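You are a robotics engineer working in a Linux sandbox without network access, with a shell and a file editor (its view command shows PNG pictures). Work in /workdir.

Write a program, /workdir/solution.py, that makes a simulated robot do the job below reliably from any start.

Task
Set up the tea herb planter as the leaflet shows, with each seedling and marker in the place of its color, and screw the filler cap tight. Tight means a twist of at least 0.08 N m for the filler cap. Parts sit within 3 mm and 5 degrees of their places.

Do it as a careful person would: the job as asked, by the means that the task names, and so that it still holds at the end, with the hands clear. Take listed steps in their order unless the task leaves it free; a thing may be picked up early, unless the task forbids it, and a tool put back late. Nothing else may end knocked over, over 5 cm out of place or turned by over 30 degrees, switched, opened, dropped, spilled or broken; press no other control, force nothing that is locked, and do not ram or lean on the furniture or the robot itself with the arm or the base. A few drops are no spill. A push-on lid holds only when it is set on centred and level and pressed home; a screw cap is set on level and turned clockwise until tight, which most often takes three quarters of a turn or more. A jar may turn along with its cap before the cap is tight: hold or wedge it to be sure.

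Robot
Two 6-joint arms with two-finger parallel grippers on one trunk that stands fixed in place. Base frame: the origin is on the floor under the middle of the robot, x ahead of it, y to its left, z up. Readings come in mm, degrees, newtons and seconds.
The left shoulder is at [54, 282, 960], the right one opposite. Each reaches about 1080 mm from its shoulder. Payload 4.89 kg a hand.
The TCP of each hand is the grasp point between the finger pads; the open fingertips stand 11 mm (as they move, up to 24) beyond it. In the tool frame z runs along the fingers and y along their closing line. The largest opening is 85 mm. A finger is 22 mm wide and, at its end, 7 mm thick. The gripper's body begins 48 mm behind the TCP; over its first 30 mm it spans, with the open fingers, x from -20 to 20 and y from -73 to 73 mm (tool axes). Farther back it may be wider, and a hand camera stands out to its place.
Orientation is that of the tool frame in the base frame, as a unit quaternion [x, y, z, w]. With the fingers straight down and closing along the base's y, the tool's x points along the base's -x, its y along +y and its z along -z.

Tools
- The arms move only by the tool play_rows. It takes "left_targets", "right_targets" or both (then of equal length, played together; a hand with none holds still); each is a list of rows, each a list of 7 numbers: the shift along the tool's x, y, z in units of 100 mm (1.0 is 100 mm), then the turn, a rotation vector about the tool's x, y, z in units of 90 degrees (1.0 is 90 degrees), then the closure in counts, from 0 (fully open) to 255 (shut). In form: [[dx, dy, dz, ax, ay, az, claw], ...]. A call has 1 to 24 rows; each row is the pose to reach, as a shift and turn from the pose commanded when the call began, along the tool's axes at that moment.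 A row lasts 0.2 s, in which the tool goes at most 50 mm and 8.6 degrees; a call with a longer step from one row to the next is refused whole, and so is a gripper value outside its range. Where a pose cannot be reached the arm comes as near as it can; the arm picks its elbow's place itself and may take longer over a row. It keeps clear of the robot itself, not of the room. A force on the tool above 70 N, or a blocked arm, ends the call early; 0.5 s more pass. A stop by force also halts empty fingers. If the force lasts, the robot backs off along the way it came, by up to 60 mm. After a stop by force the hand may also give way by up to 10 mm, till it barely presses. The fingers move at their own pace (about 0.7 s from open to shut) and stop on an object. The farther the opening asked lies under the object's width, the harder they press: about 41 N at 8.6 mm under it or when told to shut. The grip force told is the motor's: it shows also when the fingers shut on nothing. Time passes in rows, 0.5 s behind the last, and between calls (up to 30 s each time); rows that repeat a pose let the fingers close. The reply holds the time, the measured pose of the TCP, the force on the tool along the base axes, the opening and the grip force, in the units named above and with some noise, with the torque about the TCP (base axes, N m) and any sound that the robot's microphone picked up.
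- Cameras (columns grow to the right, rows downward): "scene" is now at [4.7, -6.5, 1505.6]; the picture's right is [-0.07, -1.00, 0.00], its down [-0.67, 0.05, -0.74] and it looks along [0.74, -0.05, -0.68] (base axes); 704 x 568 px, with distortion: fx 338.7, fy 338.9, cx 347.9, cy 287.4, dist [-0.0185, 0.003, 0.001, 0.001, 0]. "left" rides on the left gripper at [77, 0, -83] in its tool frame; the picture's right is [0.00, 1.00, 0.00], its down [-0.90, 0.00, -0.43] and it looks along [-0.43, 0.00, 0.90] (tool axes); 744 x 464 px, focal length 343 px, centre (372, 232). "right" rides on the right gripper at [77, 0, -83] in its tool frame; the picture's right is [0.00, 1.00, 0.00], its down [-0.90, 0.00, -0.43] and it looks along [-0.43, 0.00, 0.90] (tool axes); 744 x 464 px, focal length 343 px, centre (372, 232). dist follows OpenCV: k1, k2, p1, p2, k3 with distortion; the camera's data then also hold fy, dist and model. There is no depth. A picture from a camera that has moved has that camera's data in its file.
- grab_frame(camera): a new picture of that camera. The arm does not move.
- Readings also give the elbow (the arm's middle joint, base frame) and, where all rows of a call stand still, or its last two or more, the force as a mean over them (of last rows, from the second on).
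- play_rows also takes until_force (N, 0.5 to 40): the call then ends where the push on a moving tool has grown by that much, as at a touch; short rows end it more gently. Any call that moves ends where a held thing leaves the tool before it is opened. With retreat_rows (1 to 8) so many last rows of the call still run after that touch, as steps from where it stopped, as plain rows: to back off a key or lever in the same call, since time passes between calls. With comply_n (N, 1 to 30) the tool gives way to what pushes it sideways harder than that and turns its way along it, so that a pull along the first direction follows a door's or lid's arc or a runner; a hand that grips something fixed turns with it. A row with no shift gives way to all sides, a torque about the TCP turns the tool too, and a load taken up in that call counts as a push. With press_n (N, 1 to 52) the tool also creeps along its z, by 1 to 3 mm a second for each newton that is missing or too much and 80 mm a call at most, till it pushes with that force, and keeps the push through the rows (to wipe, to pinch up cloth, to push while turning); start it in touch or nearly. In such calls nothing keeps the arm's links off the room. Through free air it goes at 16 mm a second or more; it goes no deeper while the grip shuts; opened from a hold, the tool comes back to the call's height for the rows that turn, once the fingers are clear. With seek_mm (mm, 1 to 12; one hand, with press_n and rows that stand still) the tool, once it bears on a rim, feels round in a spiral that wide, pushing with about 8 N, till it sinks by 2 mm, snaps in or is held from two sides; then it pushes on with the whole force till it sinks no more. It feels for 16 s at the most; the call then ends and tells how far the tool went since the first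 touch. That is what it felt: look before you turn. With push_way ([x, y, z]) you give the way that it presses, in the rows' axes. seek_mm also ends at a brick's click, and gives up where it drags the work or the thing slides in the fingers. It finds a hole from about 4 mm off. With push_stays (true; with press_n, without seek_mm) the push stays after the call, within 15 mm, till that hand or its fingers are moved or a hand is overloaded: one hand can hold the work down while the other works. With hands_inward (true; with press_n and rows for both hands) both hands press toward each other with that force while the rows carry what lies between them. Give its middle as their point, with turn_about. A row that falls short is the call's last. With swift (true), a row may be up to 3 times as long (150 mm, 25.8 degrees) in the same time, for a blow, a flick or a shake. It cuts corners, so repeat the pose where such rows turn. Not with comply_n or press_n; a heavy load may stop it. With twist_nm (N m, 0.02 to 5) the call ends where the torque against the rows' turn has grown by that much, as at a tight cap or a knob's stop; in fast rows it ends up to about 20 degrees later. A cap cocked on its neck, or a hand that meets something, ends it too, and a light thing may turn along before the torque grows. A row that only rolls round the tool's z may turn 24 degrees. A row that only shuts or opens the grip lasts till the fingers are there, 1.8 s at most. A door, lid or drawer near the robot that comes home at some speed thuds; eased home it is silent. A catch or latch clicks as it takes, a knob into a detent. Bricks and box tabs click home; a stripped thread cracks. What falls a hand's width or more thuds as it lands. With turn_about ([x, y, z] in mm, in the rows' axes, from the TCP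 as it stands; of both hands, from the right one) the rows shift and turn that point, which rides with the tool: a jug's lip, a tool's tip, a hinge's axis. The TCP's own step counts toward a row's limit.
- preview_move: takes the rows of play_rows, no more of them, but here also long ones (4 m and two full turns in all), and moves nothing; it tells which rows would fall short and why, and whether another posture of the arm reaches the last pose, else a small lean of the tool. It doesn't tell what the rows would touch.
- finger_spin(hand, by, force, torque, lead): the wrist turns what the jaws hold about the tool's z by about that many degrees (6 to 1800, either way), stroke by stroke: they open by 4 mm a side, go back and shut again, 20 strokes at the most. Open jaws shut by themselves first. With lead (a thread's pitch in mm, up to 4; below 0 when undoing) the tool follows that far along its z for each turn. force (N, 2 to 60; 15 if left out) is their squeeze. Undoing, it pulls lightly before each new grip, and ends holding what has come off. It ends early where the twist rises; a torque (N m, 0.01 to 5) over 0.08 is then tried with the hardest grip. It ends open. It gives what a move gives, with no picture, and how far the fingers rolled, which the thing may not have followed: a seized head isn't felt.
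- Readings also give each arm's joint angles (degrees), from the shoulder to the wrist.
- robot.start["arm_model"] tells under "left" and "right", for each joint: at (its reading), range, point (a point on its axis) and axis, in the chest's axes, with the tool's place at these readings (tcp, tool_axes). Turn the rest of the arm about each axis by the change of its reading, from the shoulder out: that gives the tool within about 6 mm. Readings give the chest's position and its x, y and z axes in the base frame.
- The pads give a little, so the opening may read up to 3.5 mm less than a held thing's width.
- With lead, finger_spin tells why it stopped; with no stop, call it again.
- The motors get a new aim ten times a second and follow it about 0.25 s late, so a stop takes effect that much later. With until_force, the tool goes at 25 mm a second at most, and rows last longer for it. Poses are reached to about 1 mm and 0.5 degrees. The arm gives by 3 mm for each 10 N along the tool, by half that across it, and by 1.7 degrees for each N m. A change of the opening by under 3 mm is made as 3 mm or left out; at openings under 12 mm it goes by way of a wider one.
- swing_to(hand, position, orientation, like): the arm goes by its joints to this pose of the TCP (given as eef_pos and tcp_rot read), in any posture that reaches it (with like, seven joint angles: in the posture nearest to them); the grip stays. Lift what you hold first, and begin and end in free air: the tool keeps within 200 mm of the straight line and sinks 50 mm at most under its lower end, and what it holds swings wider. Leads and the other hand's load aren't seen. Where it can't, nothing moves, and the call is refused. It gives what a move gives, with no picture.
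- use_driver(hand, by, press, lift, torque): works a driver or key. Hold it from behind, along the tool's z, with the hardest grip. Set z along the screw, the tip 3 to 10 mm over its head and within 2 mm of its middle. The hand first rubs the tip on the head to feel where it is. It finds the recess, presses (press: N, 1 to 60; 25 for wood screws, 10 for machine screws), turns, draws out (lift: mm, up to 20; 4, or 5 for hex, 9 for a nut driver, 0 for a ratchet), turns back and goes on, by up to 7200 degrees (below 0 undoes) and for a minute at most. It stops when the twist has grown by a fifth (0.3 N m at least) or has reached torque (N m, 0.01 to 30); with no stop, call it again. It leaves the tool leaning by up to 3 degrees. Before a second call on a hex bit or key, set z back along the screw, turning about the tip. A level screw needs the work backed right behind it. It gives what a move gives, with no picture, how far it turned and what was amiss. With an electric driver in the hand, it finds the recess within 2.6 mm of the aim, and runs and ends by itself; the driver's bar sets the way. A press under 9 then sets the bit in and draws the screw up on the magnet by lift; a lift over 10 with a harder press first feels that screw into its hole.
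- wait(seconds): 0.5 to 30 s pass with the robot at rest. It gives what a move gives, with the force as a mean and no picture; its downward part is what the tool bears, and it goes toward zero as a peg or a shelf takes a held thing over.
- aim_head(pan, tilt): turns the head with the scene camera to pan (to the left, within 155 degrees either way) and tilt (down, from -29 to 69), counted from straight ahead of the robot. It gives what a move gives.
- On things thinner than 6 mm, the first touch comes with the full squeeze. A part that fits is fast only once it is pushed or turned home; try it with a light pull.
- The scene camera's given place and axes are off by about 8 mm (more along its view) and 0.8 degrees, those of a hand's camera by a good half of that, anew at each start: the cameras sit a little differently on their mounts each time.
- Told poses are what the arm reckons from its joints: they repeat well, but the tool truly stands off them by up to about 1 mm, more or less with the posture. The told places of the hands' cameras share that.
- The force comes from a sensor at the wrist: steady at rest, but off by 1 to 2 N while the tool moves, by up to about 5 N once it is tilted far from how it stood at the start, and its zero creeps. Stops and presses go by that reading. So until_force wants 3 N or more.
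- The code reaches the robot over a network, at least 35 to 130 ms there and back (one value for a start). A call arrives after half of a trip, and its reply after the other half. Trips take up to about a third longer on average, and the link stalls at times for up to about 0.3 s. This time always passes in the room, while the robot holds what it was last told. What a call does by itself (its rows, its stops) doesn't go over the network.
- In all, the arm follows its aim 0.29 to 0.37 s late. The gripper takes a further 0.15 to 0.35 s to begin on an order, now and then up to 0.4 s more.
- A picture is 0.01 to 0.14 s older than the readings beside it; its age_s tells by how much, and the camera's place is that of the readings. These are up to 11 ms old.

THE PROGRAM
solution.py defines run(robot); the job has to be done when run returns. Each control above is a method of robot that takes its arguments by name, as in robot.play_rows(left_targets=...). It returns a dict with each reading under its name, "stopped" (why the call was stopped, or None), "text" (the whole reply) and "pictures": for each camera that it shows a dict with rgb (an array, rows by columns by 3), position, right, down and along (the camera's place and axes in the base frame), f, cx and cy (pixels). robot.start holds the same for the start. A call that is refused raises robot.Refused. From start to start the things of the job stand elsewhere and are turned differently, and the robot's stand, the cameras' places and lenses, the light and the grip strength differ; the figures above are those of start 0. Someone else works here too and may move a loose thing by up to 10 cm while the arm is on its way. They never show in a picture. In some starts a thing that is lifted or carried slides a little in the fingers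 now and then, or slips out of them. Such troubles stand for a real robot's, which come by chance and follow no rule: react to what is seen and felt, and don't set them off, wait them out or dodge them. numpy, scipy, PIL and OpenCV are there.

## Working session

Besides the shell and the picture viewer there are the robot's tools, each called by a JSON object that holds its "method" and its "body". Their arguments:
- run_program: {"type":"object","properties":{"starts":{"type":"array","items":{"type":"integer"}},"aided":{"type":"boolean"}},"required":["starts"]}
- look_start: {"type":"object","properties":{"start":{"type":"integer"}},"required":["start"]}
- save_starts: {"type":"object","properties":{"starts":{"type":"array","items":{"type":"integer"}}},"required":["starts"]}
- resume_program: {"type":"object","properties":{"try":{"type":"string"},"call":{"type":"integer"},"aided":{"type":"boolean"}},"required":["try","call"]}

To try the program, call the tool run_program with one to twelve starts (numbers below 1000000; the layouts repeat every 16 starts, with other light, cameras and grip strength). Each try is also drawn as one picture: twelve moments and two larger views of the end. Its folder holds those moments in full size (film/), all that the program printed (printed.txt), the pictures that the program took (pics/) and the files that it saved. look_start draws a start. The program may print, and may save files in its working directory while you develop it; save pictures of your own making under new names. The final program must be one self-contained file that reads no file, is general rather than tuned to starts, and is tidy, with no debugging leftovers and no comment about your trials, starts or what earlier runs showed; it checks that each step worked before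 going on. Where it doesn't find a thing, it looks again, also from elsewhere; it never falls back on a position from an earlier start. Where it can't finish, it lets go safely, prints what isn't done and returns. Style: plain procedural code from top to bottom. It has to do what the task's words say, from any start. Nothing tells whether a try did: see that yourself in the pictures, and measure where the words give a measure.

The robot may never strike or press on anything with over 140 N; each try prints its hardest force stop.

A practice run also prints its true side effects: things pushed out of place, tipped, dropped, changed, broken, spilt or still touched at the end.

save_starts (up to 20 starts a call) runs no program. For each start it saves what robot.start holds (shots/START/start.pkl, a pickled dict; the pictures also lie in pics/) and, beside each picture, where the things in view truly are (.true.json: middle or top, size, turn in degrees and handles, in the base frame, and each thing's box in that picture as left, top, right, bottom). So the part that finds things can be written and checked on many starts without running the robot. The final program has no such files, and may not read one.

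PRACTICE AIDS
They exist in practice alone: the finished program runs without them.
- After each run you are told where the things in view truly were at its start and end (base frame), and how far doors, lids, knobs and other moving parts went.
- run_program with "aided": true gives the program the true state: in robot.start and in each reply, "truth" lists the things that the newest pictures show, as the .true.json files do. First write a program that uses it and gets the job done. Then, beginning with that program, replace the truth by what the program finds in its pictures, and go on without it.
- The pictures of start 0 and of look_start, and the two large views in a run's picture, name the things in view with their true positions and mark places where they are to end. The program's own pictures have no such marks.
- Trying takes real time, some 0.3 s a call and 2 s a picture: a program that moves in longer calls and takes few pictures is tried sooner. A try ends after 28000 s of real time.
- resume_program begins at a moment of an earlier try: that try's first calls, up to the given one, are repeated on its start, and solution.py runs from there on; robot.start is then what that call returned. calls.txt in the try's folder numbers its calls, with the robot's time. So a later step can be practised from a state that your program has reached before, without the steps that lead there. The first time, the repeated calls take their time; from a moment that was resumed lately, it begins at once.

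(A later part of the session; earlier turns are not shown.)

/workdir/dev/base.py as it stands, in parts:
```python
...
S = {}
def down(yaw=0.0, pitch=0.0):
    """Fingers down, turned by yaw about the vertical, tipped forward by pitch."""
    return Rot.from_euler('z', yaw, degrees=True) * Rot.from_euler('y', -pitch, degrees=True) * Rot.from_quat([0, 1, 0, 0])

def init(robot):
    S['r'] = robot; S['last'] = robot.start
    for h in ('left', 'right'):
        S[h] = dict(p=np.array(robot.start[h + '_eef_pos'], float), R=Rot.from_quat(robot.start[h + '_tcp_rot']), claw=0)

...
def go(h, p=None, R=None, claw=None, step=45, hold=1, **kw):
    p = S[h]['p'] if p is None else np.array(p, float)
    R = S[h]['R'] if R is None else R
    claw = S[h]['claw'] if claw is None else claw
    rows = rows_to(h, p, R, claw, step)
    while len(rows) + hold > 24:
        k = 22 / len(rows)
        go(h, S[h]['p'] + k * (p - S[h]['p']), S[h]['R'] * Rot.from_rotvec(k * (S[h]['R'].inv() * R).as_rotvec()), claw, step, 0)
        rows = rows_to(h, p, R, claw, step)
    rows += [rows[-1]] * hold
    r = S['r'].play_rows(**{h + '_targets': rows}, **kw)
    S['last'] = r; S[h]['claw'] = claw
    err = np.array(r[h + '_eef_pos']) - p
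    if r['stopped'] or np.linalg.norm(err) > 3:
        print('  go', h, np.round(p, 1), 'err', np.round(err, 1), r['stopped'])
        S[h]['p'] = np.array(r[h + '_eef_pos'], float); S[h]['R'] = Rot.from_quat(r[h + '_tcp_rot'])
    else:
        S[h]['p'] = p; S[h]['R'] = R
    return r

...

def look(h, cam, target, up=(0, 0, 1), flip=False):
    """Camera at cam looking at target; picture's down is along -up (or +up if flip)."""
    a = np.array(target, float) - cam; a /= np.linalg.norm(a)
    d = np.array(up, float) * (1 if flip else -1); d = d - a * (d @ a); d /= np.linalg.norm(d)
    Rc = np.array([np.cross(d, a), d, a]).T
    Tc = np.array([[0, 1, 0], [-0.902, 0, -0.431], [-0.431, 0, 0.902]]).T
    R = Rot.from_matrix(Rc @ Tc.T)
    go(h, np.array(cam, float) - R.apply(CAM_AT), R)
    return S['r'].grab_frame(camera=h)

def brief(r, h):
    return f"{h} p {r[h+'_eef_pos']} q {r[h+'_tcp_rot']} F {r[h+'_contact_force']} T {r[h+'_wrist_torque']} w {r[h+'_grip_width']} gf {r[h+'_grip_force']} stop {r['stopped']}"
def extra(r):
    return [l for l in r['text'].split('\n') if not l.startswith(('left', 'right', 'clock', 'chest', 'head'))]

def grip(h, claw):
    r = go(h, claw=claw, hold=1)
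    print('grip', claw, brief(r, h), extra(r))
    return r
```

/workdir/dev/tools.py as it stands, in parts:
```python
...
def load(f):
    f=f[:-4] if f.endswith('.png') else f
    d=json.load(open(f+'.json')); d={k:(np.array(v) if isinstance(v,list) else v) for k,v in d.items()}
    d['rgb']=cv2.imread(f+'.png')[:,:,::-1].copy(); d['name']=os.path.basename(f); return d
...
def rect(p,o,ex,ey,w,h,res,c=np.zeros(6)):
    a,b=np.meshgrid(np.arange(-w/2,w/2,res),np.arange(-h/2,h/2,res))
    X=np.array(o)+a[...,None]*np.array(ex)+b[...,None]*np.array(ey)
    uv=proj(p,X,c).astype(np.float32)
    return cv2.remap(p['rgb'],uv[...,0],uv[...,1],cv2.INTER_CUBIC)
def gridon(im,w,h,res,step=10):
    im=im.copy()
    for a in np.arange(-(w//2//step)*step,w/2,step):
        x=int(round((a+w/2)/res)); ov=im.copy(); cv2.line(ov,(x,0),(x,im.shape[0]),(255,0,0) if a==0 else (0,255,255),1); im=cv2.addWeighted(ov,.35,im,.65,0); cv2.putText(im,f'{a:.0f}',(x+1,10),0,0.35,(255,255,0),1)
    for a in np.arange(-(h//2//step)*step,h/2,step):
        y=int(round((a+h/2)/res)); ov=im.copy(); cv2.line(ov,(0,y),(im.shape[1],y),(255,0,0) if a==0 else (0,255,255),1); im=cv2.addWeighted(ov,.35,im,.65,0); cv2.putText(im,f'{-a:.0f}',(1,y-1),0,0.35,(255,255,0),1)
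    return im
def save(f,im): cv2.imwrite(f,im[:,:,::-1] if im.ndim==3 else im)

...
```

View /workdir/v/a.png

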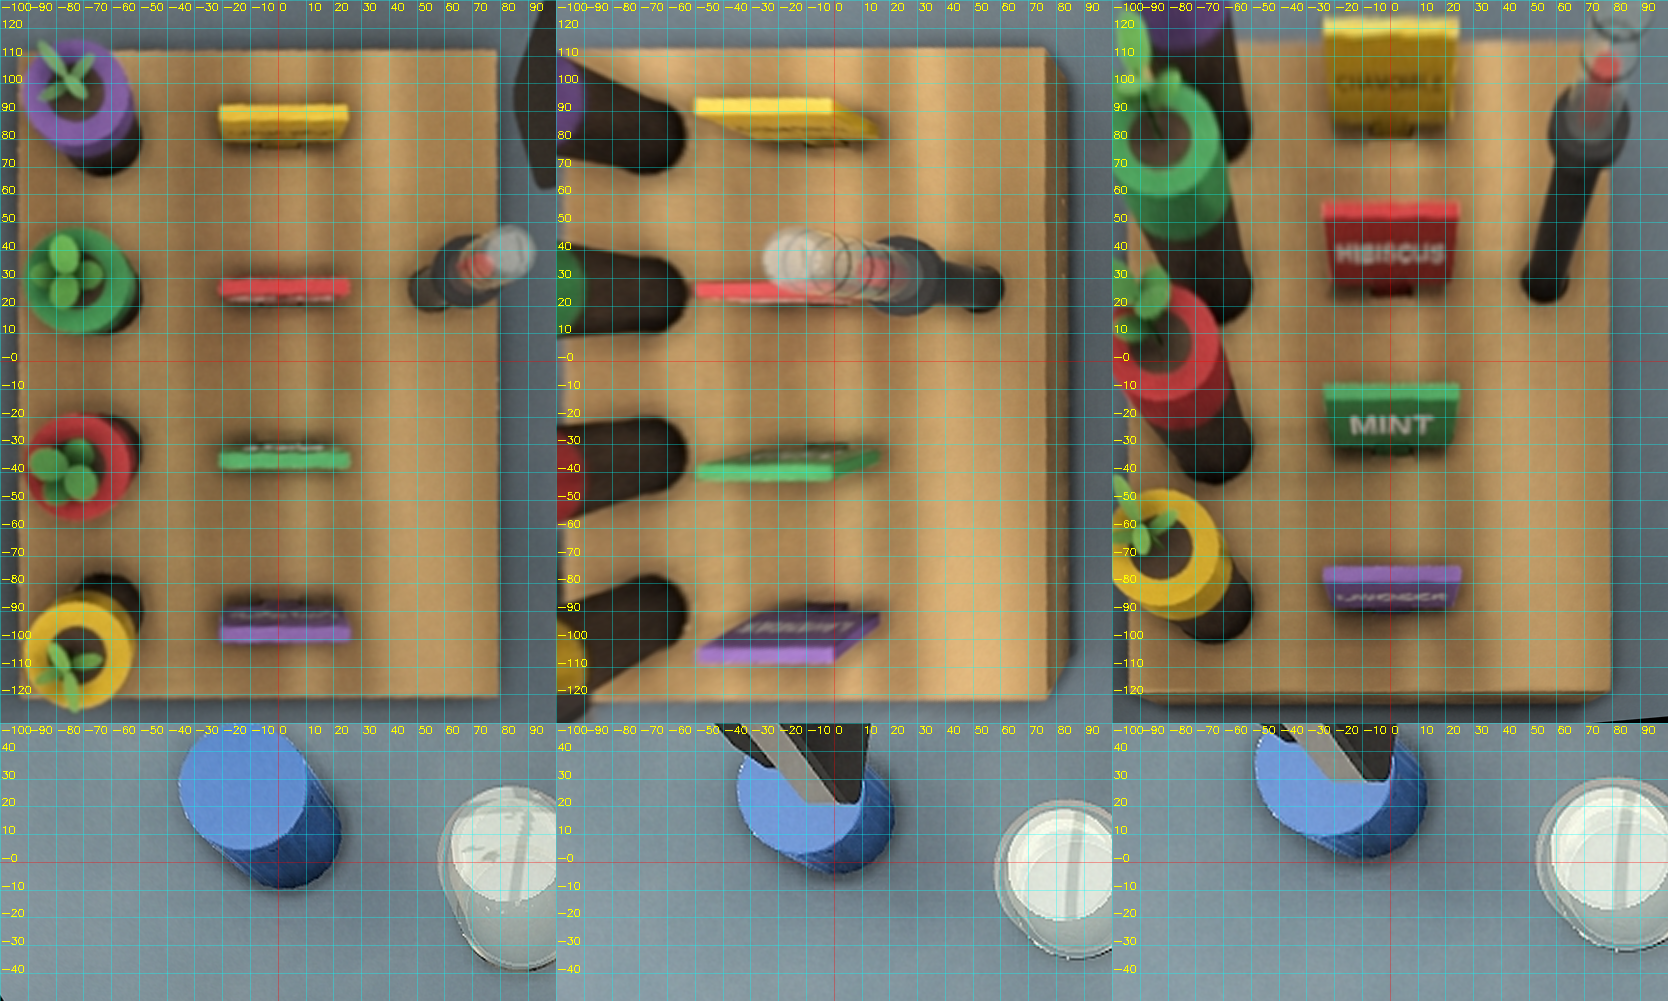

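```bash
cd /workdir; python3 - <<'E'
s=open('dev/base.py').read()
s=s.replace("print('  go', h, np.round(p, 1), 'err', np.round(err, 1), r['stopped'])","print('  go', h, 'at', r[h+'_eef_pos'], 'F', r[h+'_contact_force'], (r['stopped'] or 'SHORT')[:70])")
s=s.replace("""    return f"{h} p {r[h+'_eef_pos']} q {r[h+'_tcp_rot']} F {r[h+'_contact_force']} T {r[h+'_wrist_torque']} w {r[h+'_grip_width']} gf {r[h+'_grip_force']} stop {r['stopped']}\"""","""    return f"{h} p {r[h+'_eef_pos']} F {r[h+'_contact_force']} w {r[h+'_grip_width']} gf {r[h+'_grip_force']}\"""")
s=s.replace("'chest', 'head'","'chest', 'head', 'stopped'")
s+='''
def W(mm): return int(round(np.clip(255 * (1 - mm / 85), 0, 255)))
def snap(h, tag=''):
    r = S['r'].grab_frame(camera=h); p = r['pictures'][h]; l = S['last']
    S.setdefault('log', []).append(dict(tag=tag, hand=h, pic=p, **{k: l[k] for k in l if k.startswith(('left', 'right'))}))
    pickle.dump(S['log'], open('log.pkl', 'wb'))
    return p
'''
s=s.replace("""    return S['r'].grab_frame(camera=h)

def brief""","""    return snap(h, tag)

def brief""").replace("flip=False):","flip=False, tag=''):")
open('dev/base.py','w').write(s)
E
cat dev/base.py > solution.py; cat >> solution.py <<'E'

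def run(robot):
    init(robot)
    S['right']['claw'] = 255; S['right']['R'] = down(90); S['left']['claw'] = 0
    go('right', [787, -66, 900])
    go('right', [787, -66, 860])
    snap('right', 'deck_above')
    r = go('right', [787, -66, 835], step=2, until_force=6, hold=0)
    grip('right', 170)
    snap('right', 'deck_seated')
    go('right', S['right']['p'] + [0, 0, 100])
    snap('right', 'deck_seated2')
    go('right', [700, -350, 1000], down(0))
    snap('right', 'deck_seated3')
    go('left', [765, 480, 950], down())
    look('left', np.array([765, 520, 880]), [765, 356, 860], flip=True, tag='a')
    look('left', np.array([765, 510, 785]), [765, 356, 770], flip=True, tag='strainer')
    look('left', np.array([923, 550, 785]), [923, 391, 770], flip=True, tag='cap')
    look('left', np.array([690, 470, 795]), [706, 289, 775], flip=True, tag='pot')
    look('left', np.array([690, 470, 900]), [706, 289, 880], flip=True, tag='b')
    go('left', [700, 300, 1000], down())
    # rack parts shown to the left camera
    for name, xy, ztip, w0, w1, yaw in (('seedling', (728, -319), 796, 50, 29, -5), ('marker', (779, -387), 772, 25, 3, 85), ('gauge', (830.5, -443), 815, 35, 10, -5)):
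        go('right', [*xy, 920], down(yaw), claw=W(w0))
        snap('right', name + '_above')
        go('right', [*xy, ztip + 24], step=15)
        snap('right', name + '_around')
        grip('right', W(w1))
        snap('right', name + '_gripped')
        r = go('right', [*xy, ztip + 24 + 60], step=8); print(brief(r, 'right'))
        go('right', [*xy, 1000])
        go('right', [700, -100, 1020], down(0 if name != 'marker' else 0))
        snap('right', name + '_held')
        look('left', np.array([700, 130, 975]), [700, -100, 985], flip=True, tag=name + '_side0')
        go('right', [700, -100, 1020], down(90))
        snap('left', name + '_side90')
        go('right', [*xy, 1000], down(yaw))
        go('right', [*xy, ztip + 24 + 45])
        go('right', [*xy, ztip + 24 - 3], step=4, until_force=4, hold=0)
        grip('right', W(w0))
        go('right', [*xy, 950])
    go('left', [700, 300, 1000], down())
E
```

```text
(no output)
```

{"method": "resume_program", "body": {"try": "runs/004_start0", "call": 109}}

```text
start 0: the program ran to its end; ended at 284 s after 80 calls; force stops 0; side effects: none; picture: runs/005_start0/film.png
truly, at the start (base frame, mm): planter trough middle [953.0, -47.0, 776.0], turned -91.0 degrees; planter deck middle [746.0, -75.0, 758.0], turned -89.0 degrees; filler strainer middle [765.0, 356.0, 760.0], turned -127.0 degrees; net pot middle [720.0, 181.0, 766.0], turned -98.0 degrees; net pot middle [706.0, 289.0, 766.0], turned -87.0 degrees; net pot middle [800.0, 172.0, 766.0], turned -100.0 degrees; net pot middle [790.0, 263.0, 766.0], turned -92.0 degrees; mint seedling middle [840.0, -329.0, 784.0], turned -95.0 degrees; chamomile seedling middle [728.0, -319.0, 784.0], turned -95.0 degrees;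 lavender seedling middle [895.0, -333.0, 784.0], turned -95.0 degrees; hibiscus seedling middle [784.0, -324.0, 784.0], turned -95.0 degrees; seedling dome middle [891.0, 197.0, 763.0], turned -98.0 degrees; seedling dome middle [891.0, 294.0, 763.0], turned -85.0 degrees; seedling dome middle [1013.0, 182.0, 763.0], turned -112.0 degrees; seedling dome middle [1034.0, 302.0, 763.0], turned -89.0 degrees; mint marker middle [779.0, -387.0, 767.0], turned -95.0 degrees
truly, at the end (base frame, mm): planter trough middle [733.0, -66.0, 776.0], turned -90.0 degrees; planter deck middle [733.0, -66.0, 822.0], turned -90.0 degrees; filler strainer middle [765.0, 356.0, 760.0], turned -127.0 degrees; net pot middle [720.0, 181.0, 766.0], turned -98.0 degrees; net pot middle [706.0, 289.0, 766.0], turned -87.0 degrees; net pot middle [800.0, 172.0, 766.0], turned -100.0 degrees; net pot middle [790.0, 263.0, 766.0], turned -92.0 degrees; mint seedling middle [839.0, -328.0, 784.0], turned -95.0 degrees; chamomile seedling middle [728.0, -319.0, 784.0], turned -94.0 degrees; lavender seedling middle [895.0, -332.0, 784.0], turned -95.0 degrees; hibiscus seedling middle [784.0, -323.0, 784.0], turned -95.0 degrees; seedling dome middle [891.0, 197.0, 763.0], turned -98.0 degrees; seedling dome middle [891.0, 294.0, 763.0], turned -85.0 degrees; seedling dome middle [1013.0, 182.0, 763.0], turned -112.0 degrees; seedling dome middle [1034.0, 302.0, 763.0], turned -89.0 degrees; mint marker middle [779.0, -386.0, 767.0], turned -95.0 degrees
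  go right at [787.4, -66.0, 844.4] F [-0.1, -0.4, -2.5] stopped in row 12 (right hand): the force on the tool changed by as mu
grip 170 right p [787.4, -65.9, 844.6] F [-0.1, -0.4, 0.2] w 28.4 gf 0.1 []
  go right at [726.8, -319.0, 819.0] F [-0.1, -0.1, 0.6] stopped in row 2 (right hand): the held thing left the tool; the comma
grip 168 right p [726.8, -319.0, 819.0] F [-0.1, -0.1, 0.6] w 28.8 gf 0.0 []
right p [727.8, -318.9, 880.1] F [-0.1, -0.4, -0.3] w 28.8 gf 0.0
  go right at [728.4, -319.2, 828.0] F [0.1, -0.8, -0.3] stopped in row 12 (right hand): the force on the tool changed by as mu
grip 105 right p [728.2, -319.2, 828.0] F [-0.1, -1.0, -0.5] w 49.9 gf 0.0 []
grip 246 right p [778.6, -387.1, 796.6] F [0.0, 0.1, 0.6] w 4.8 gf 37.9 []
right p [778.3, -387.1, 856.2] F [-0.1, -0.3, -0.2] w 4.8 gf 38.0
  go right at [779.0, -387.0, 796.4] F [-0.3, -0.3, 0.7] stopped in row 13 (right hand): the force on the tool changed by as mu
grip 180 right p [779.0, -387.0, 796.4] F [-0.5, -0.2, 0.4] w 24.9 gf 0.0 []
grip 225 right p [830.2, -443.3, 839.3] F [-0.3, -0.3, 0.0] w 14.1 gf 18.9 []
right p [830.1, -443.4, 898.7] F [0.2, -0.5, -0.3] w 14.1 gf 19.0
  go right at [830.4, -443.2, 839.2] F [-0.1, -0.6, 1.1] stopped in row 13 (right hand): the force on the tool changed by as mu
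grip 150 right p [830.4, -443.2, 839.2] F [-0.1, -0.4, 0.6] w 34.8 gf 0.0 []
```

```bash
cd /workdir; cat > dev/lg.py <<'E'
import sys,pickle,cv2,numpy as np
# lg.py run cols scale tags...   (tag:x0,y0,x1,y1 crop optional)
L=pickle.load(open(sys.argv[1]+'/log.pkl','rb')); cols=int(sys.argv[2]); s=float(sys.argv[3]); ims=[]
crop=None
for t in sys.argv[4:]:
    if t.startswith('crop='): crop=list(map(int,t[5:].split(','))); continue
    for l in L:
        if l['tag']==t:
            im=l['pic']['rgb'][:,:,::-1]
            if crop: im=im[crop[1]:crop[3],crop[0]:crop[2]]
            im=cv2.resize(im,None,fx=s,fy=s,interpolation=cv2.INTER_AREA if s<1 else cv2.INTER_CUBIC)
            cv2.putText(im,t,(4,16),0,0.55,(0,255,255),2); ims.append(im)
while len(ims)%cols: ims.append(np.zeros_like(ims[0]))
cv2.imwrite('v/a.png',np.vstack([np.hstack(ims[i:i+cols]) for i in range(0,len(ims),cols)]))
E
python3 dev/lg.py runs/005_start0 4 1.3 crop=222,110,522,370 strainer cap pot seedling_above seedling_around seedling_gripped marker_held marker_side0 marker_side90 gauge_held gauge_side0 gauge_above
python3 - <<'E'
import pickle,numpy as np
from scipy.spatial.transform import Rotation as Rot
for l in pickle.load(open('/workdir/runs/005_start0/log.pkl','rb'))[::2]:
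    h=l['hand'];p=l['pic'];R=np.array([p['right'],p['down'],p['along']]).T@np.array([[0,1,0],[-.9023,0,-.4311],[-.4311,0,.9023]])
    print(l['tag'],h,np.round(R.T@(p['position']-l[h+'_eef_pos']),1),np.round((Rot.from_matrix(R).inv()*Rot.from_quat(l[h+'_tcp_rot'])).as_rotvec(degrees=True),2))
E
```

```text
deck_above right [ 77.7   1.2 -83. ] [-0.01 -0.13 -0.06]
deck_seated2 right [ 77.4   1.3 -82.7] [ 0.01  0.01 -0.04]
a left [ 77.3   0.6 -82.7] [ 0.09 -0.16  0.02]
cap left [ 76.8   0.9 -83. ] [ 0.06 -0.1  -0.03]
b left [ 77.4   0.6 -82.8] [ 0.03 -0.07  0.07]
seedling_around right [ 78.   -0.2 -82.7] [-0.02 -0.07  0.16]
seedling_held right [ 78.1  -0.5 -82.9] [0.09 0.03 0.03]
seedling_side90 left [ 77.2   0.6 -82.8] [ 0.1  -0.02  0.  ]
marker_around right [ 77.4   1.2 -83. ] [-0.01 -0.02 -0.03]
marker_held right [ 78.2  -0.5 -83.1] [-0.04  0.05  0.06]
marker_side90 left [ 77.2   0.6 -82.9] [-0.01 -0.13 -0.02]
gauge_around right [ 77.9  -0.3 -82.8] [ 0.03 -0.04  0.12]
gauge_held right [ 78.   -0.4 -82.7] [0.02 0.03 0.04]
gauge_side90 left [ 77.3   0.6 -82.8] [-0.01 -0.13 -0.02]
```

View /workdir/v/a.png

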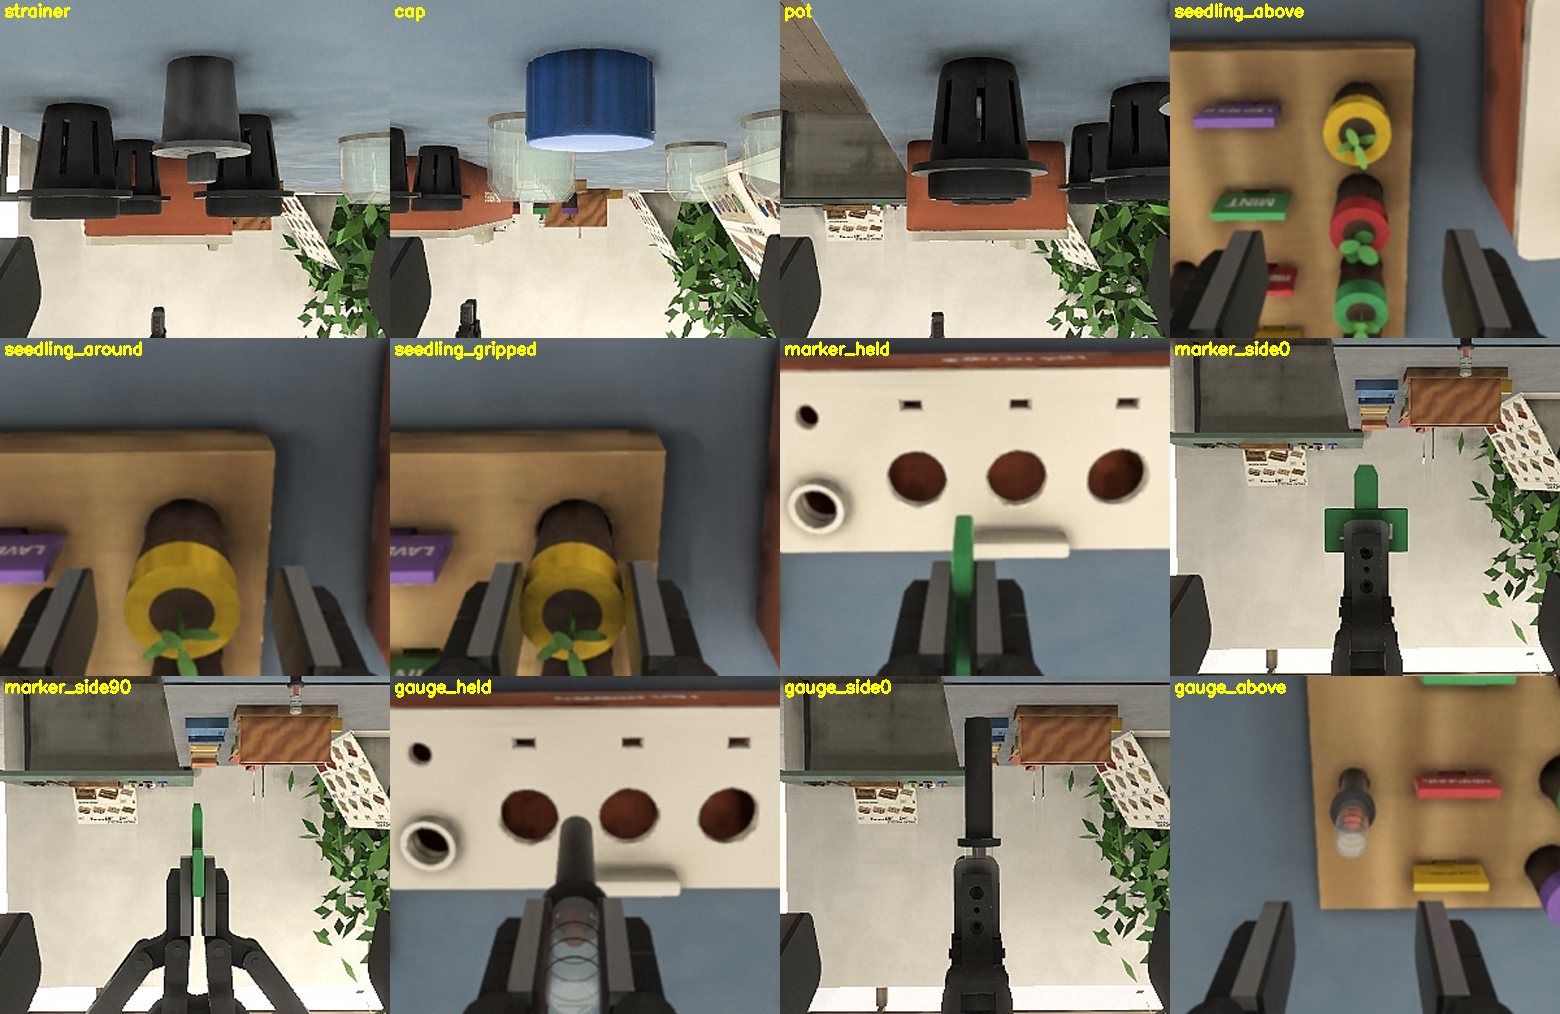

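```bash
cd /workdir; cat >> dev/tools.py <<'E'
TC=np.array([[0,1,0],[-.9023,0,-.4311],[-.4311,0,.9023]])
def logpic(l):
    p=dict(l['pic']); h=l['hand']; R=np.array([p['right'],p['down'],p['along']]).T@TC
    p['position']=np.array(l[h+'_eef_pos'])+R@[77,0,-83]; p['name']=l['tag']; p['tool']=R; p['tcp']=np.array(l[h+'_eef_pos']); return p
def getlog(run):
    return {l['tag']:l for l in pickle.load(open(run+'/log.pkl','rb'))}
E
cat > dev/m4.py <<'E'
import sys,warnings; sys.path.insert(0,'dev'); warnings.simplefilter('ignore')
from tools import *
q=np.load('dev/cal0.npy'); cl,cr=q[:6],q[8:14]
L=getlog('runs/005_start0'); ims=[]
def side(tag,o,w=80,h=100,res=.2):
    p=logpic(L[tag]); d=np.array(o)-p['position']; d[2]=0; d/=np.linalg.norm(d)
    return gridon(rect(p,o,np.cross(d,[0,0,1]),[0,0,-1],w,h,res,cl),w,h,res)
for tag,o in (('strainer',[765,356,780]),('cap',[923,391,780]),('pot',[706,289,780])): ims.append(side(tag,o))
ims.append(side('marker_side0',np.array(L['marker_side0']['right_eef_pos'])-[0,0,24]))
ims.append(side('marker_side90',np.array(L['marker_side90']['right_eef_pos'])-[0,0,24]))
ims.append(side('gauge_side0',np.array(L['gauge_side0']['right_eef_pos'])-[0,0,54]))
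for t in ('seedling_around','seedling_gripped'):
    ims.append(cv2.resize(L[t]['pic']['rgb'][210:397,290:440],(400,500),interpolation=cv2.INTER_CUBIC))
save('v/a.png',np.vstack([np.hstack(ims[:4]),np.hstack(ims[4:])]))
E
python3 dev/m4.py
```

```text
(no output)
```

View /workdir/v/a.png

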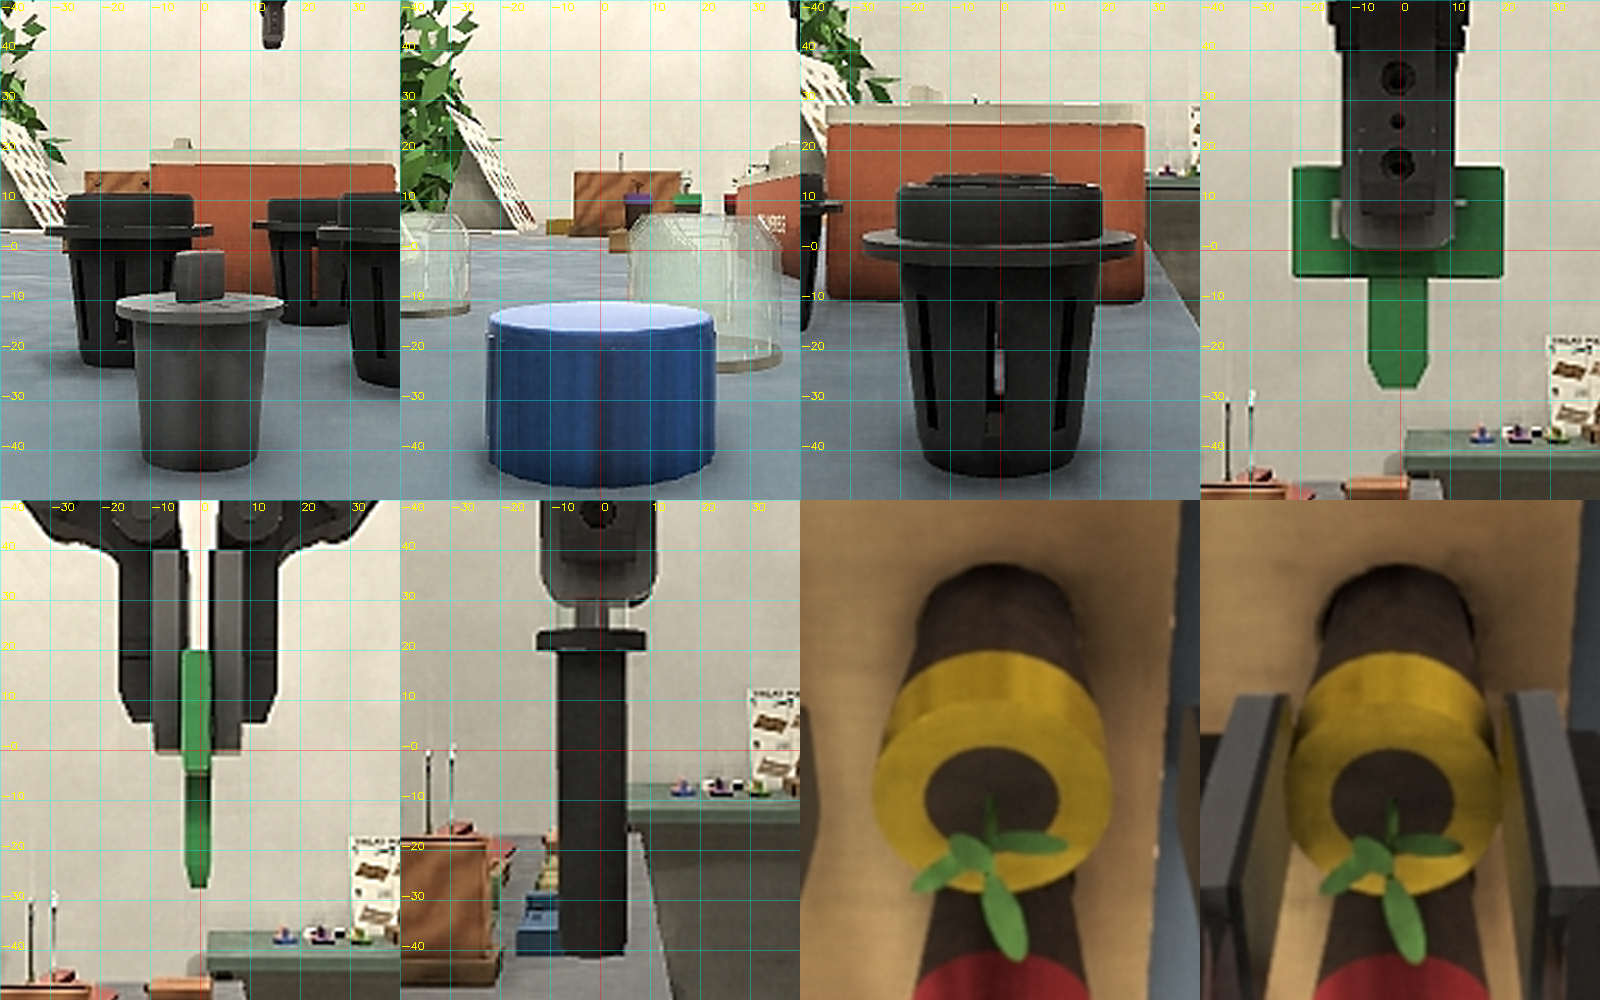

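```bash
cd /workdir; tail -2 runs/005_start0/calls.txt; cat > dev/m5.py <<'E'
import sys,warnings; sys.path.insert(0,'dev'); warnings.simplefilter('ignore')
from tools import *
q=np.load('dev/cal0.npy'); cl,cr=q[:6],q[8:14]
P='runs/004_start0/pics/'; R=Rot.from_euler('z',.86,degrees=True); ims=[]
for n in '003_left 006_left 011_left 016_left'.split():
    o=np.array([747.15,-74,756])+R.apply([25,-138,16])
    ims.append(gridon(rect(load(P+n),o,R.apply([0,-1,0]),R.apply([-1,0,0]),60,60,.15,cl),60,60,.15,5))
a=np.hstack(ims); ims=[]
for n in '006_left 008_left'.split():
    o=np.array([747.15,-74,756])+R.apply([54,0,20])
    ims.append(gridon(rect(load(P+n),o,R.apply([0,-1,0]),R.apply([-1,0,0]),120,40,.15,cl),120,40,.15,5))
b=np.hstack(ims); ims=[]
P='runs/003_start0/pics/'
for n in '019_left 024_left'.split():
    ims.append(gridon(rect(load(P+n),[765.3,356.6,780],[0,-1,0],[-1,0,0],60,60,.15,cl),60,60,.15,5))
L=getlog('runs/005_start0')
p=logpic(L['cap']); o=np.array([891,294,770]); d=o-p['position']; d[2]=0; d/=np.linalg.norm(d)
ims.append(gridon(rect(p,o,np.cross(d,[0,0,1]),[0,0,-1],60,60,.15,cl),60,60,.15,5))
ims.append(gridon(rect(load(P+'024_left'),[891.3,294.6,787],[0,-1,0],[-1,0,0],60,60,.15,cl),60,60,.15,5))
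save('v/a.png',np.vstack([a,b,np.hstack(ims)]))
E
python3 dev/m5.py
```

```text
188 279.9 s play_rows
189 283.6 s play_rows
```

View /workdir/v/a.png

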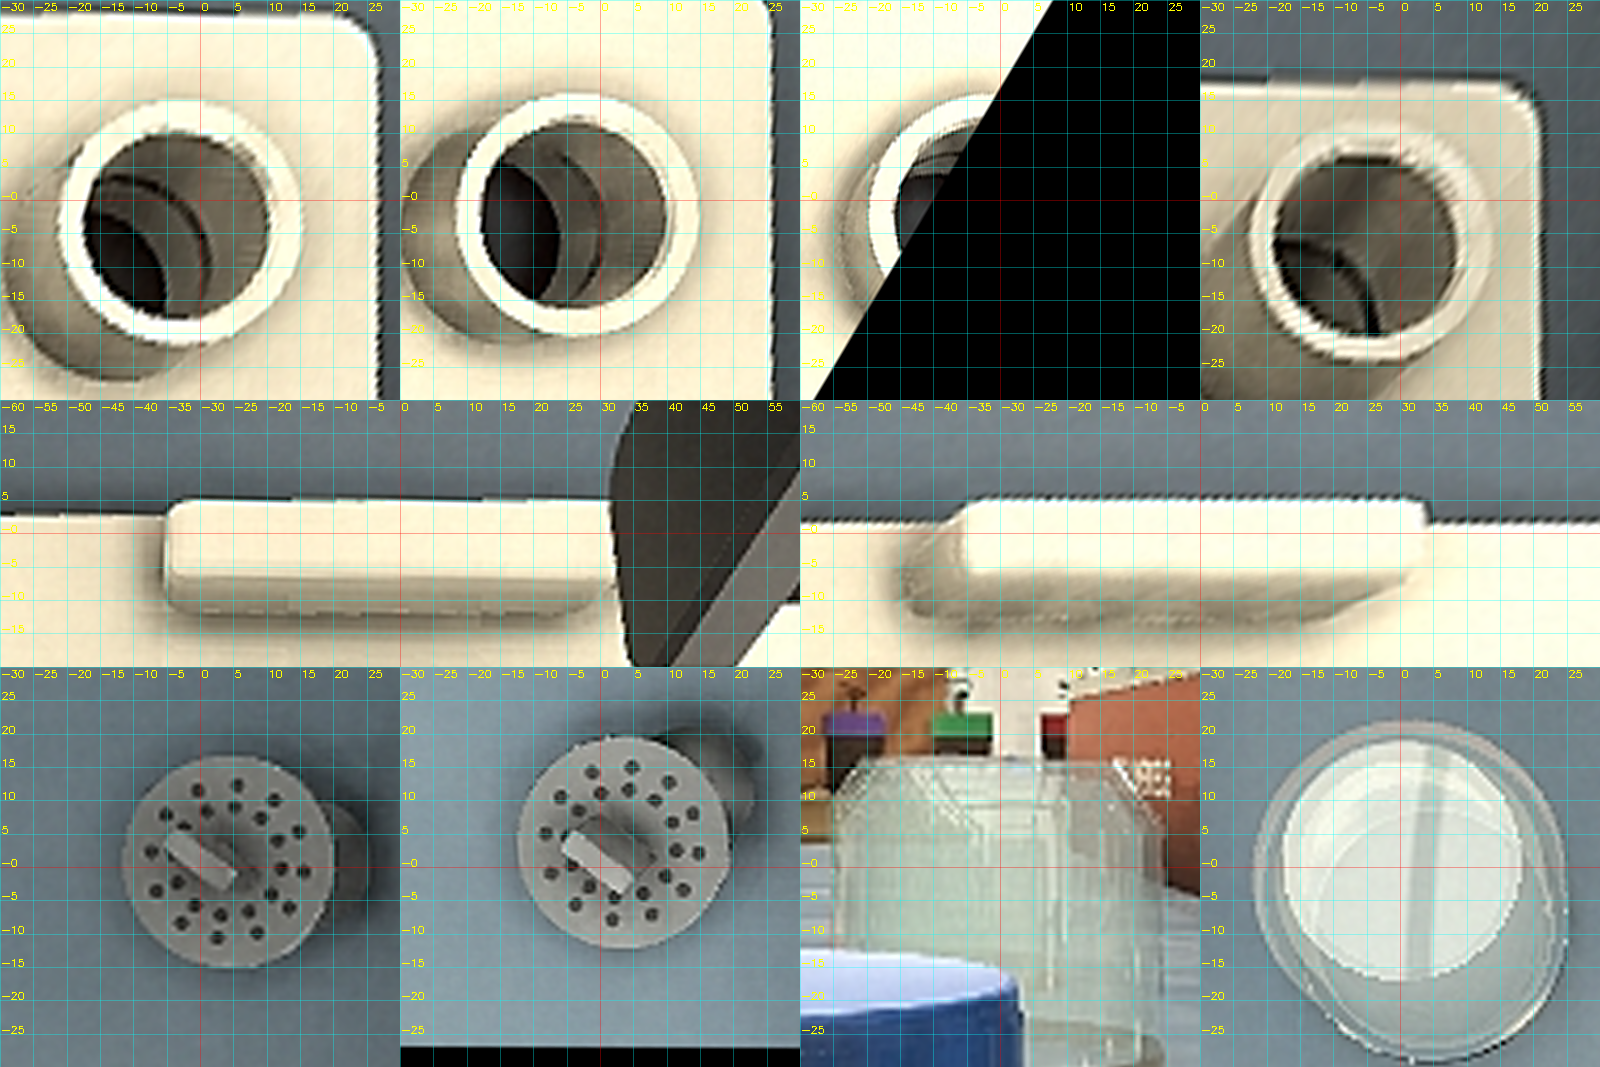

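```bash
cd /workdir; cat >> dev/base.py <<'E'
def tipz(w): return np.interp(w, [0, 11, 25, 38.5, 52.4, 65, 85], [24.1, 24.4, 24.1, 23, 21, 18, 11])
def at(tip, R, w): return np.array(tip, float) - R.apply([0, 0, tipz(w)])
def lower(h, dz, f=4):
    r = go(h, S[h]['p'] - [0, 0, dz], step=3, until_force=f, hold=0)
    return r
def up(h, dz): return go(h, S[h]['p'] + [0, 0, dz])
E
cat dev/base.py > solution.py; cat >> solution.py <<'E'

def run(robot):
    init(robot)
    D = np.array([733, -66, 820.])
    go('right', [650, -480, 1020], down(0))
    h = 'left'
    for name, xy, zt, w0, w, w1, ztouch in (('strainer', (765, 356), 765, 50, 33, 30, 0), ('cap', (923, 391), 753, 62, 46, 43, 0)):
        R = down(0, 20)
        go(h, at([*xy, 860], R, w), R, W(w0)); snap(h, name + '_above')
        go(h, at([*xy, zt], R, w), step=20)
        grip(h, W(w1)); up(h, 130)
        R = down(-40, 20)
        top = D + [24, -138, 12]
        go(h, at(top + [0, 0, zt - 740 + 25], R, w), R); snap(h, name + '_held')
        go(h, at(top + [0, 0, zt - 740 + 3], R, w))
        r = lower(h, 36); print(name, 'bottom at', r[h + '_eef_pos'][2] - at([0, 0, 0], R, w)[2] - (zt - 740))
        grip(h, W(w0)); up(h, 40); snap(h, name + '_placed')
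    go(h, [700, 300, 1000], down())
    h = 'right'
    go(h, [*top[:2], 950], down(0), W(62)); snap(h, 'cap_right')
    go(h, at(D + [24, -138, 18], down(), 46), step=20)
    r = robot.finger_spin(hand=h, by=720, force=20, torque=0.25, lead=3); print(r['text'])
    S[h]['p'] = np.array(r[h + '_eef_pos']); S[h]['R'] = Rot.from_quat(r[h + '_tcp_rot']); S[h]['claw'] = W(62)
    up(h, 70); snap(h, 'cap_done')
    go(h, [650, -480, 1020], down(0))
    h = 'left'
    go(h, [720, 181, 880], down(0), W(62)); snap(h, 'pot_above')
    go(h, at([720, 181, 784], down(), 41), step=20)
    grip(h, W(38.5)); up(h, 130)
    go(h, at(D + [8, 137, 44 + 25], down(), 41)); snap(h, 'pot_held')
    go(h, at(D + [8, 137, 20], down(), 41), step=15)
    r = lower(h, 22); print('pot bottom at', r[h + '_eef_pos'][2] - tipz(41) - 44)
    grip(h, W(52)); up(h, 60); snap(h, 'pot_placed')
    go(h, [700, 400, 1000], down())
    h = 'right'
    go(h, [728, -319, 900], down(-5), W(50))
    go(h, at([728, -319, 796], down(), 27), step=20)
    for w in (26, 23):
        grip(h, W(w)); snap(h, f'seed_{w}')
    r = up(h, 140); print(brief(r, h))
    go(h, at(D + [8, 137, 13 + 51 + 25], down(), 27), down(0)); snap(h, 'seed_held')
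    go(h, at(D + [8, 137, 30], down(), 27), step=15)
    r = lower(h, 22); print('seed bottom at', r[h + '_eef_pos'][2] - tipz(27) - 51)
    grip(h, W(45)); up(h, 60); snap(h, 'seed_placed')
    go(h, [650, -480, 1020], down(0))
    h = 'left'
    go(h, [891, 294, 880], down(-60), W(68)); snap(h, 'dome_above')
    go(h, at([891, 294, 762], down(), 50), step=20)
    for w in (48, 45):
        grip(h, W(w)); snap(h, f'dome_{w}')
    go(h, [870, 294, 930])
    go(h, at(D + [8, 137, 22 + 55], down(), 50), down(-90)); snap(h, 'dome_held')
    go(h, at(D + [8, 137, 22 + 16], down(), 50), step=15)
    r = lower(h, 22); print('dome bottom at', r[h + '_eef_pos'][2] - tipz(50) - 22)
    grip(h, W(60)); up(h, 60); snap(h, 'dome_placed')
    go(h, [700, 400, 1000], down())
    h = 'right'
    for name, xy, ztip, w0, w1, yaw, dest in (('marker', (778.8, -386.3), 778, 25, 0, 85, [-44, 137, 0]), ('gauge', (830.3, -442.8), 815, 35, 10, -5, [-37, -138, 0])):
        go(h, [*xy, 920], down(yaw), claw=W(w0))
        go(h, [*xy, ztip + 24], step=15)
        grip(h, W(w1)); up(h, 140)
        go(h, D + dest + [0, 0, ztip - 745 + 24 + 45], down(yaw + 5))
        go(h, D + dest + [0, 0, ztip - 745 + 24 + 6]); snap(h, name + '_held')
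        r = lower(h, 72 if name == 'gauge' else 34); print(name, 'bottom at', r[h + '_eef_pos'][2] - 24 - (ztip - 745))
        grip(h, W(w1 + 14)); up(h, 80); snap(h, name + '_placed')
    go(h, [700, -60, 1000], down(0)); snap(h, 'end')
E
```

```text
(no output)
```

{"method": "resume_program", "body": {"try": "runs/005_start0", "call": 189}}

```text
start 0: the program ran to its end; ended at 493 s after 101 calls; force stops 0; side effects: none; picture: runs/006_start0/film.png
truly, at the start (base frame, mm): planter trough middle [953.0, -47.0, 776.0], turned -91.0 degrees; planter deck middle [746.0, -75.0, 758.0], turned -89.0 degrees; filler strainer middle [765.0, 356.0, 760.0], turned -127.0 degrees; net pot middle [720.0, 181.0, 766.0], turned -98.0 degrees; net pot middle [706.0, 289.0, 766.0], turned -87.0 degrees; net pot middle [800.0, 172.0, 766.0], turned -100.0 degrees; net pot middle [790.0, 263.0, 766.0], turned -92.0 degrees; mint seedling middle [840.0, -329.0, 784.0], turned -95.0 degrees; chamomile seedling middle [728.0, -319.0, 784.0], turned -95.0 degrees; lavender seedling middle [895.0, -333.0, 784.0], turned -95.0 degrees; hibiscus seedling middle [784.0, -324.0, 784.0], turned -95.0 degrees; seedling dome middle [891.0, 197.0, 763.0], turned -98.0 degrees; seedling dome middle [891.0, 294.0, 763.0], turned -85.0 degrees; seedling dome middle [1013.0, 182.0, 763.0], turned -112.0 degrees; seedling dome middle [1034.0, 302.0, 763.0], turned -89.0 degrees; mint marker middle [779.0, -387.0, 767.0], turned -95.0 degrees
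truly, at the end (base frame, mm): planter trough middle [734.0, -65.0, 776.0], turned -90.0 degrees; planter deck middle [733.0, -65.0, 822.0], turned -90.0 degrees; net pot middle [740.0, 71.0, 807.0], turned -99.0 degrees; net pot middle [706.0, 289.0, 766.0], turned -87.0 degrees; net pot middle [800.0, 172.0, 766.0], turned -100.0 degrees; net pot middle [790.0, 263.0, 766.0], turned -92.0 degrees; mint seedling middle [840.0, -328.0, 784.0], turned -95.0 degrees; chamomile seedling middle [740.0, 70.0, 823.0], turned -89.0 degrees; lavender seedling middle [895.0, -332.0, 784.0], turned -95.0 degrees; hibiscus seedling middle [784.0, -323.0, 784.0], turned -95.0 degrees; seedling dome middle [891.0, 197.0, 763.0], turned -98.0 degrees; seedling dome middle [739.0, 70.0, 847.0], turned -116.0 degrees; seedling dome middle [1013.0, 182.0, 763.0], turned -112.0 degrees; seedling dome middle [1034.0, 302.0, 763.0], turned -89.0 degrees; mint marker middle [688.0, 71.0, 820.0], turned -90.0 degrees; chamomile marker middle [890.0, -395.0, 767.0], turned -95.0 degrees
dth: 62.0
left_grip_force: 0.0
left_joint angles: [-1.2, 22.3, 0.0, 83.9, 106.2, 89.9, -1.3]
left_elbow: [221.2, 416.0, 1353.2]
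right_eef_pos: [758.8, -202.8, 856.0]
right_tcp_rot: [0.005, 1.0, 0.007, 0.003]
right_contact_force: [0.5, -0.3, 0.0]
right_mean force: [0.48, -0.23, 0.26]
right_wrist_torque: [0.04, 0.09, -0.01]
right_grip_width: 67.1
right_grip_force: 0.1
right_joint angles: [6.5, 40.0, 0.0, 78.7, 119.1, 89.2, 7.0]
right_elbow: [331.0, -382.0, 1286.1]
chest position: [0.1, 0.0, 960.0]
chest axes: [[1.0, 0.0, 0.0], [0.0, 1.0, 0.0], [0.0, 0.0, 1.0]]
head pan, tilt: [-4.1, 42.5]
fingers rolled: 720.0
strokes: 6
grip 140 left p [719.6, 180.1, 808.9] F [0.3, -0.4, 0.7] w 39.6 gf 5.1 []
  go left at [740.9, 71.4, 848.4] F [0.0, -0.2, -0.6] stopped in row 8 (left hand): the force on the tool changed by as much
pot bottom at 781.7597122302158
grip 99 left p [740.8, 71.3, 848.6] F [-0.1, -0.1, -0.2] w 51.9 gf 0.1 []
  go right at [727.5, -318.3, 820.3] F [-0.3, -0.2, 0.7] stopped in row 2 (right hand): the held thing left the tool; the comma
grip 177 right p [727.5, -318.3, 820.3] F [-0.3, -0.2, 0.7] w 26.4 gf 2.1 []
grip 186 right p [727.5, -318.3, 820.4] F [-0.1, -0.1, 0.7] w 24.9 gf 4.0 []
right p [727.2, -318.2, 960.6] F [-0.1, -0.1, 0.1] w 24.9 gf 3.3
  go right at [741.3, 71.0, 858.9] F [-0.2, -0.4, 0.2] stopped in row 8 (right hand): the force on the tool changed by as muc
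seed bottom at 783.9629629629629
grip 120 right p [741.2, 71.0, 859.1] F [-0.2, -0.4, 0.6] w 45.1 gf 0.0 []
grip 111 left p [889.9, 293.5, 782.9] F [-0.1, -0.7, 0.1] w 49.5 gf 3.9 []
grip 120 left p [889.9, 293.5, 783.1] F [-0.2, -0.6, 0.6] w 48.8 gf 11.6 []
  go left at [739.8, 70.9, 865.8] F [-0.6, -0.4, 1.1] stopped in row 7 (left hand): the force on the tool changed by as much
dome bottom at 822.4546762589928
grip 75 left p [739.8, 70.8, 865.8] F [-0.4, -0.4, 0.0] w 60.1 gf 0.0 []
grip 255 right p [779.0, -386.7, 803.2] F [-0.2, 0.2, 0.4] w 4.8 gf 37.9 []
  go right at [688.5, 70.1, 856.5] F [-0.2, -0.5, 0.4] stopped in row 12 (right hand): the force on the tool changed by as mu
marker bottom at 799.5
grip 213 right p [688.5, 70.1, 856.5] F [-0.3, -0.4, 0.0] w 14.1 gf 0.0 []
grip 225 right p [831.4, -442.7, 838.1] F [-0.1, -0.6, 0.2] w 14.1 gf 19.1 []
  go right at [696.6, -203.7, 853.3] F [-0.3, -0.4, 1.4] stopped in row 24 (right hand): the force on the tool changed by as mu
gauge bottom at 759.3
grip 183 right p [696.6, -203.7, 853.3] F [-0.3, -0.3, 0.4] w 23.5 gf 0.0 []
```

```bash
cd /workdir; head -c 1500 runs/006_start0/printed.txt; python3 dev/lg.py runs/006_start0 4 1.3 crop=222,130,522,400 strainer_above strainer_held strainer_placed cap_held cap_placed cap_done pot_held pot_placed seed_23 seed_held seed_placed dome_above dome_45 dome_held dome_placed marker_held marker_placed gauge_held gauge_placed end
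```

```text
grip 165 left p [757.6, 355.5, 787.3] F [-0.1, -0.7, 0.4] w 32.8 gf 18.1 []
  go left at [751.4, -199.1, 856.6] F [0.0, -0.2, 0.4] stopped in row 11 (left hand): the force on the tool changed by as muc
strainer bottom at 809.5659482140904
grip 105 left p [751.4, -199.1, 856.6] F [0.0, -0.7, 0.2] w 49.5 gf 0.0 []
grip 126 left p [914.5, 391.0, 775.1] F [-0.1, -0.7, 0.4] w 44.9 gf 18.7 []
  go left at [751.9, -198.9, 865.1] F [0.3, -0.1, -2.5] stopped in row 3 (left hand): the force on the tool changed by as much
cap bottom at 831.5011265069448
grip 69 left p [751.8, -198.8, 866.4] F [-0.1, -0.4, -0.3] w 62.0 gf 0.1 []
clock: 384.4
left_eef_pos: [700.1, 299.3, 1001.7]
left_tcp_rot: [0.001, 1.0, -0.001, 0.0]
left_contact_force: [0.0, -0.6, 0.1]
left_mean force: [0.03, -0.59, -0.1]
left_wrist_torque: [0.09, 0.01, -0.02]
left_grip_width: 62.0
left_grip_force: 0.0
left_joint angles: [-1.2, 22.3, 0.0, 83.9, 106.2, 89.9, -1.3]
left_elbow: [221.2, 416.0, 1353.2]
right_eef_pos: [758.8, -202.8, 856.0]
right_tcp_rot: [0.005, 1.0, 0.007, 0.003]
right_contact_force: [0.5, -0.3, 0.0]
right_mean force: [0.48, -0.23, 0.26]
right_wrist_torque: [0.04, 0.09, -0.01]
right_grip_width: 67.1
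right_grip_force: 0.1
right_joint angles: [6.5, 40.0, 0.0, 78.7, 119.1, 89.2, 7.0]
right_elbow: [331.0, -382.0, 1286.1]
chest position: [0.1, 0.0, 960.0]
chest axes: [[1.0, 0.0, 0.0], [0.0, 1.0, 0.0], [0.0, 0.0, 1.0]]
head pan, tilt: [-4.1, 42.5]
fingers rolled: 720.0
strokes: 6
grip 140 left p [719.6, 180.1, 80
```

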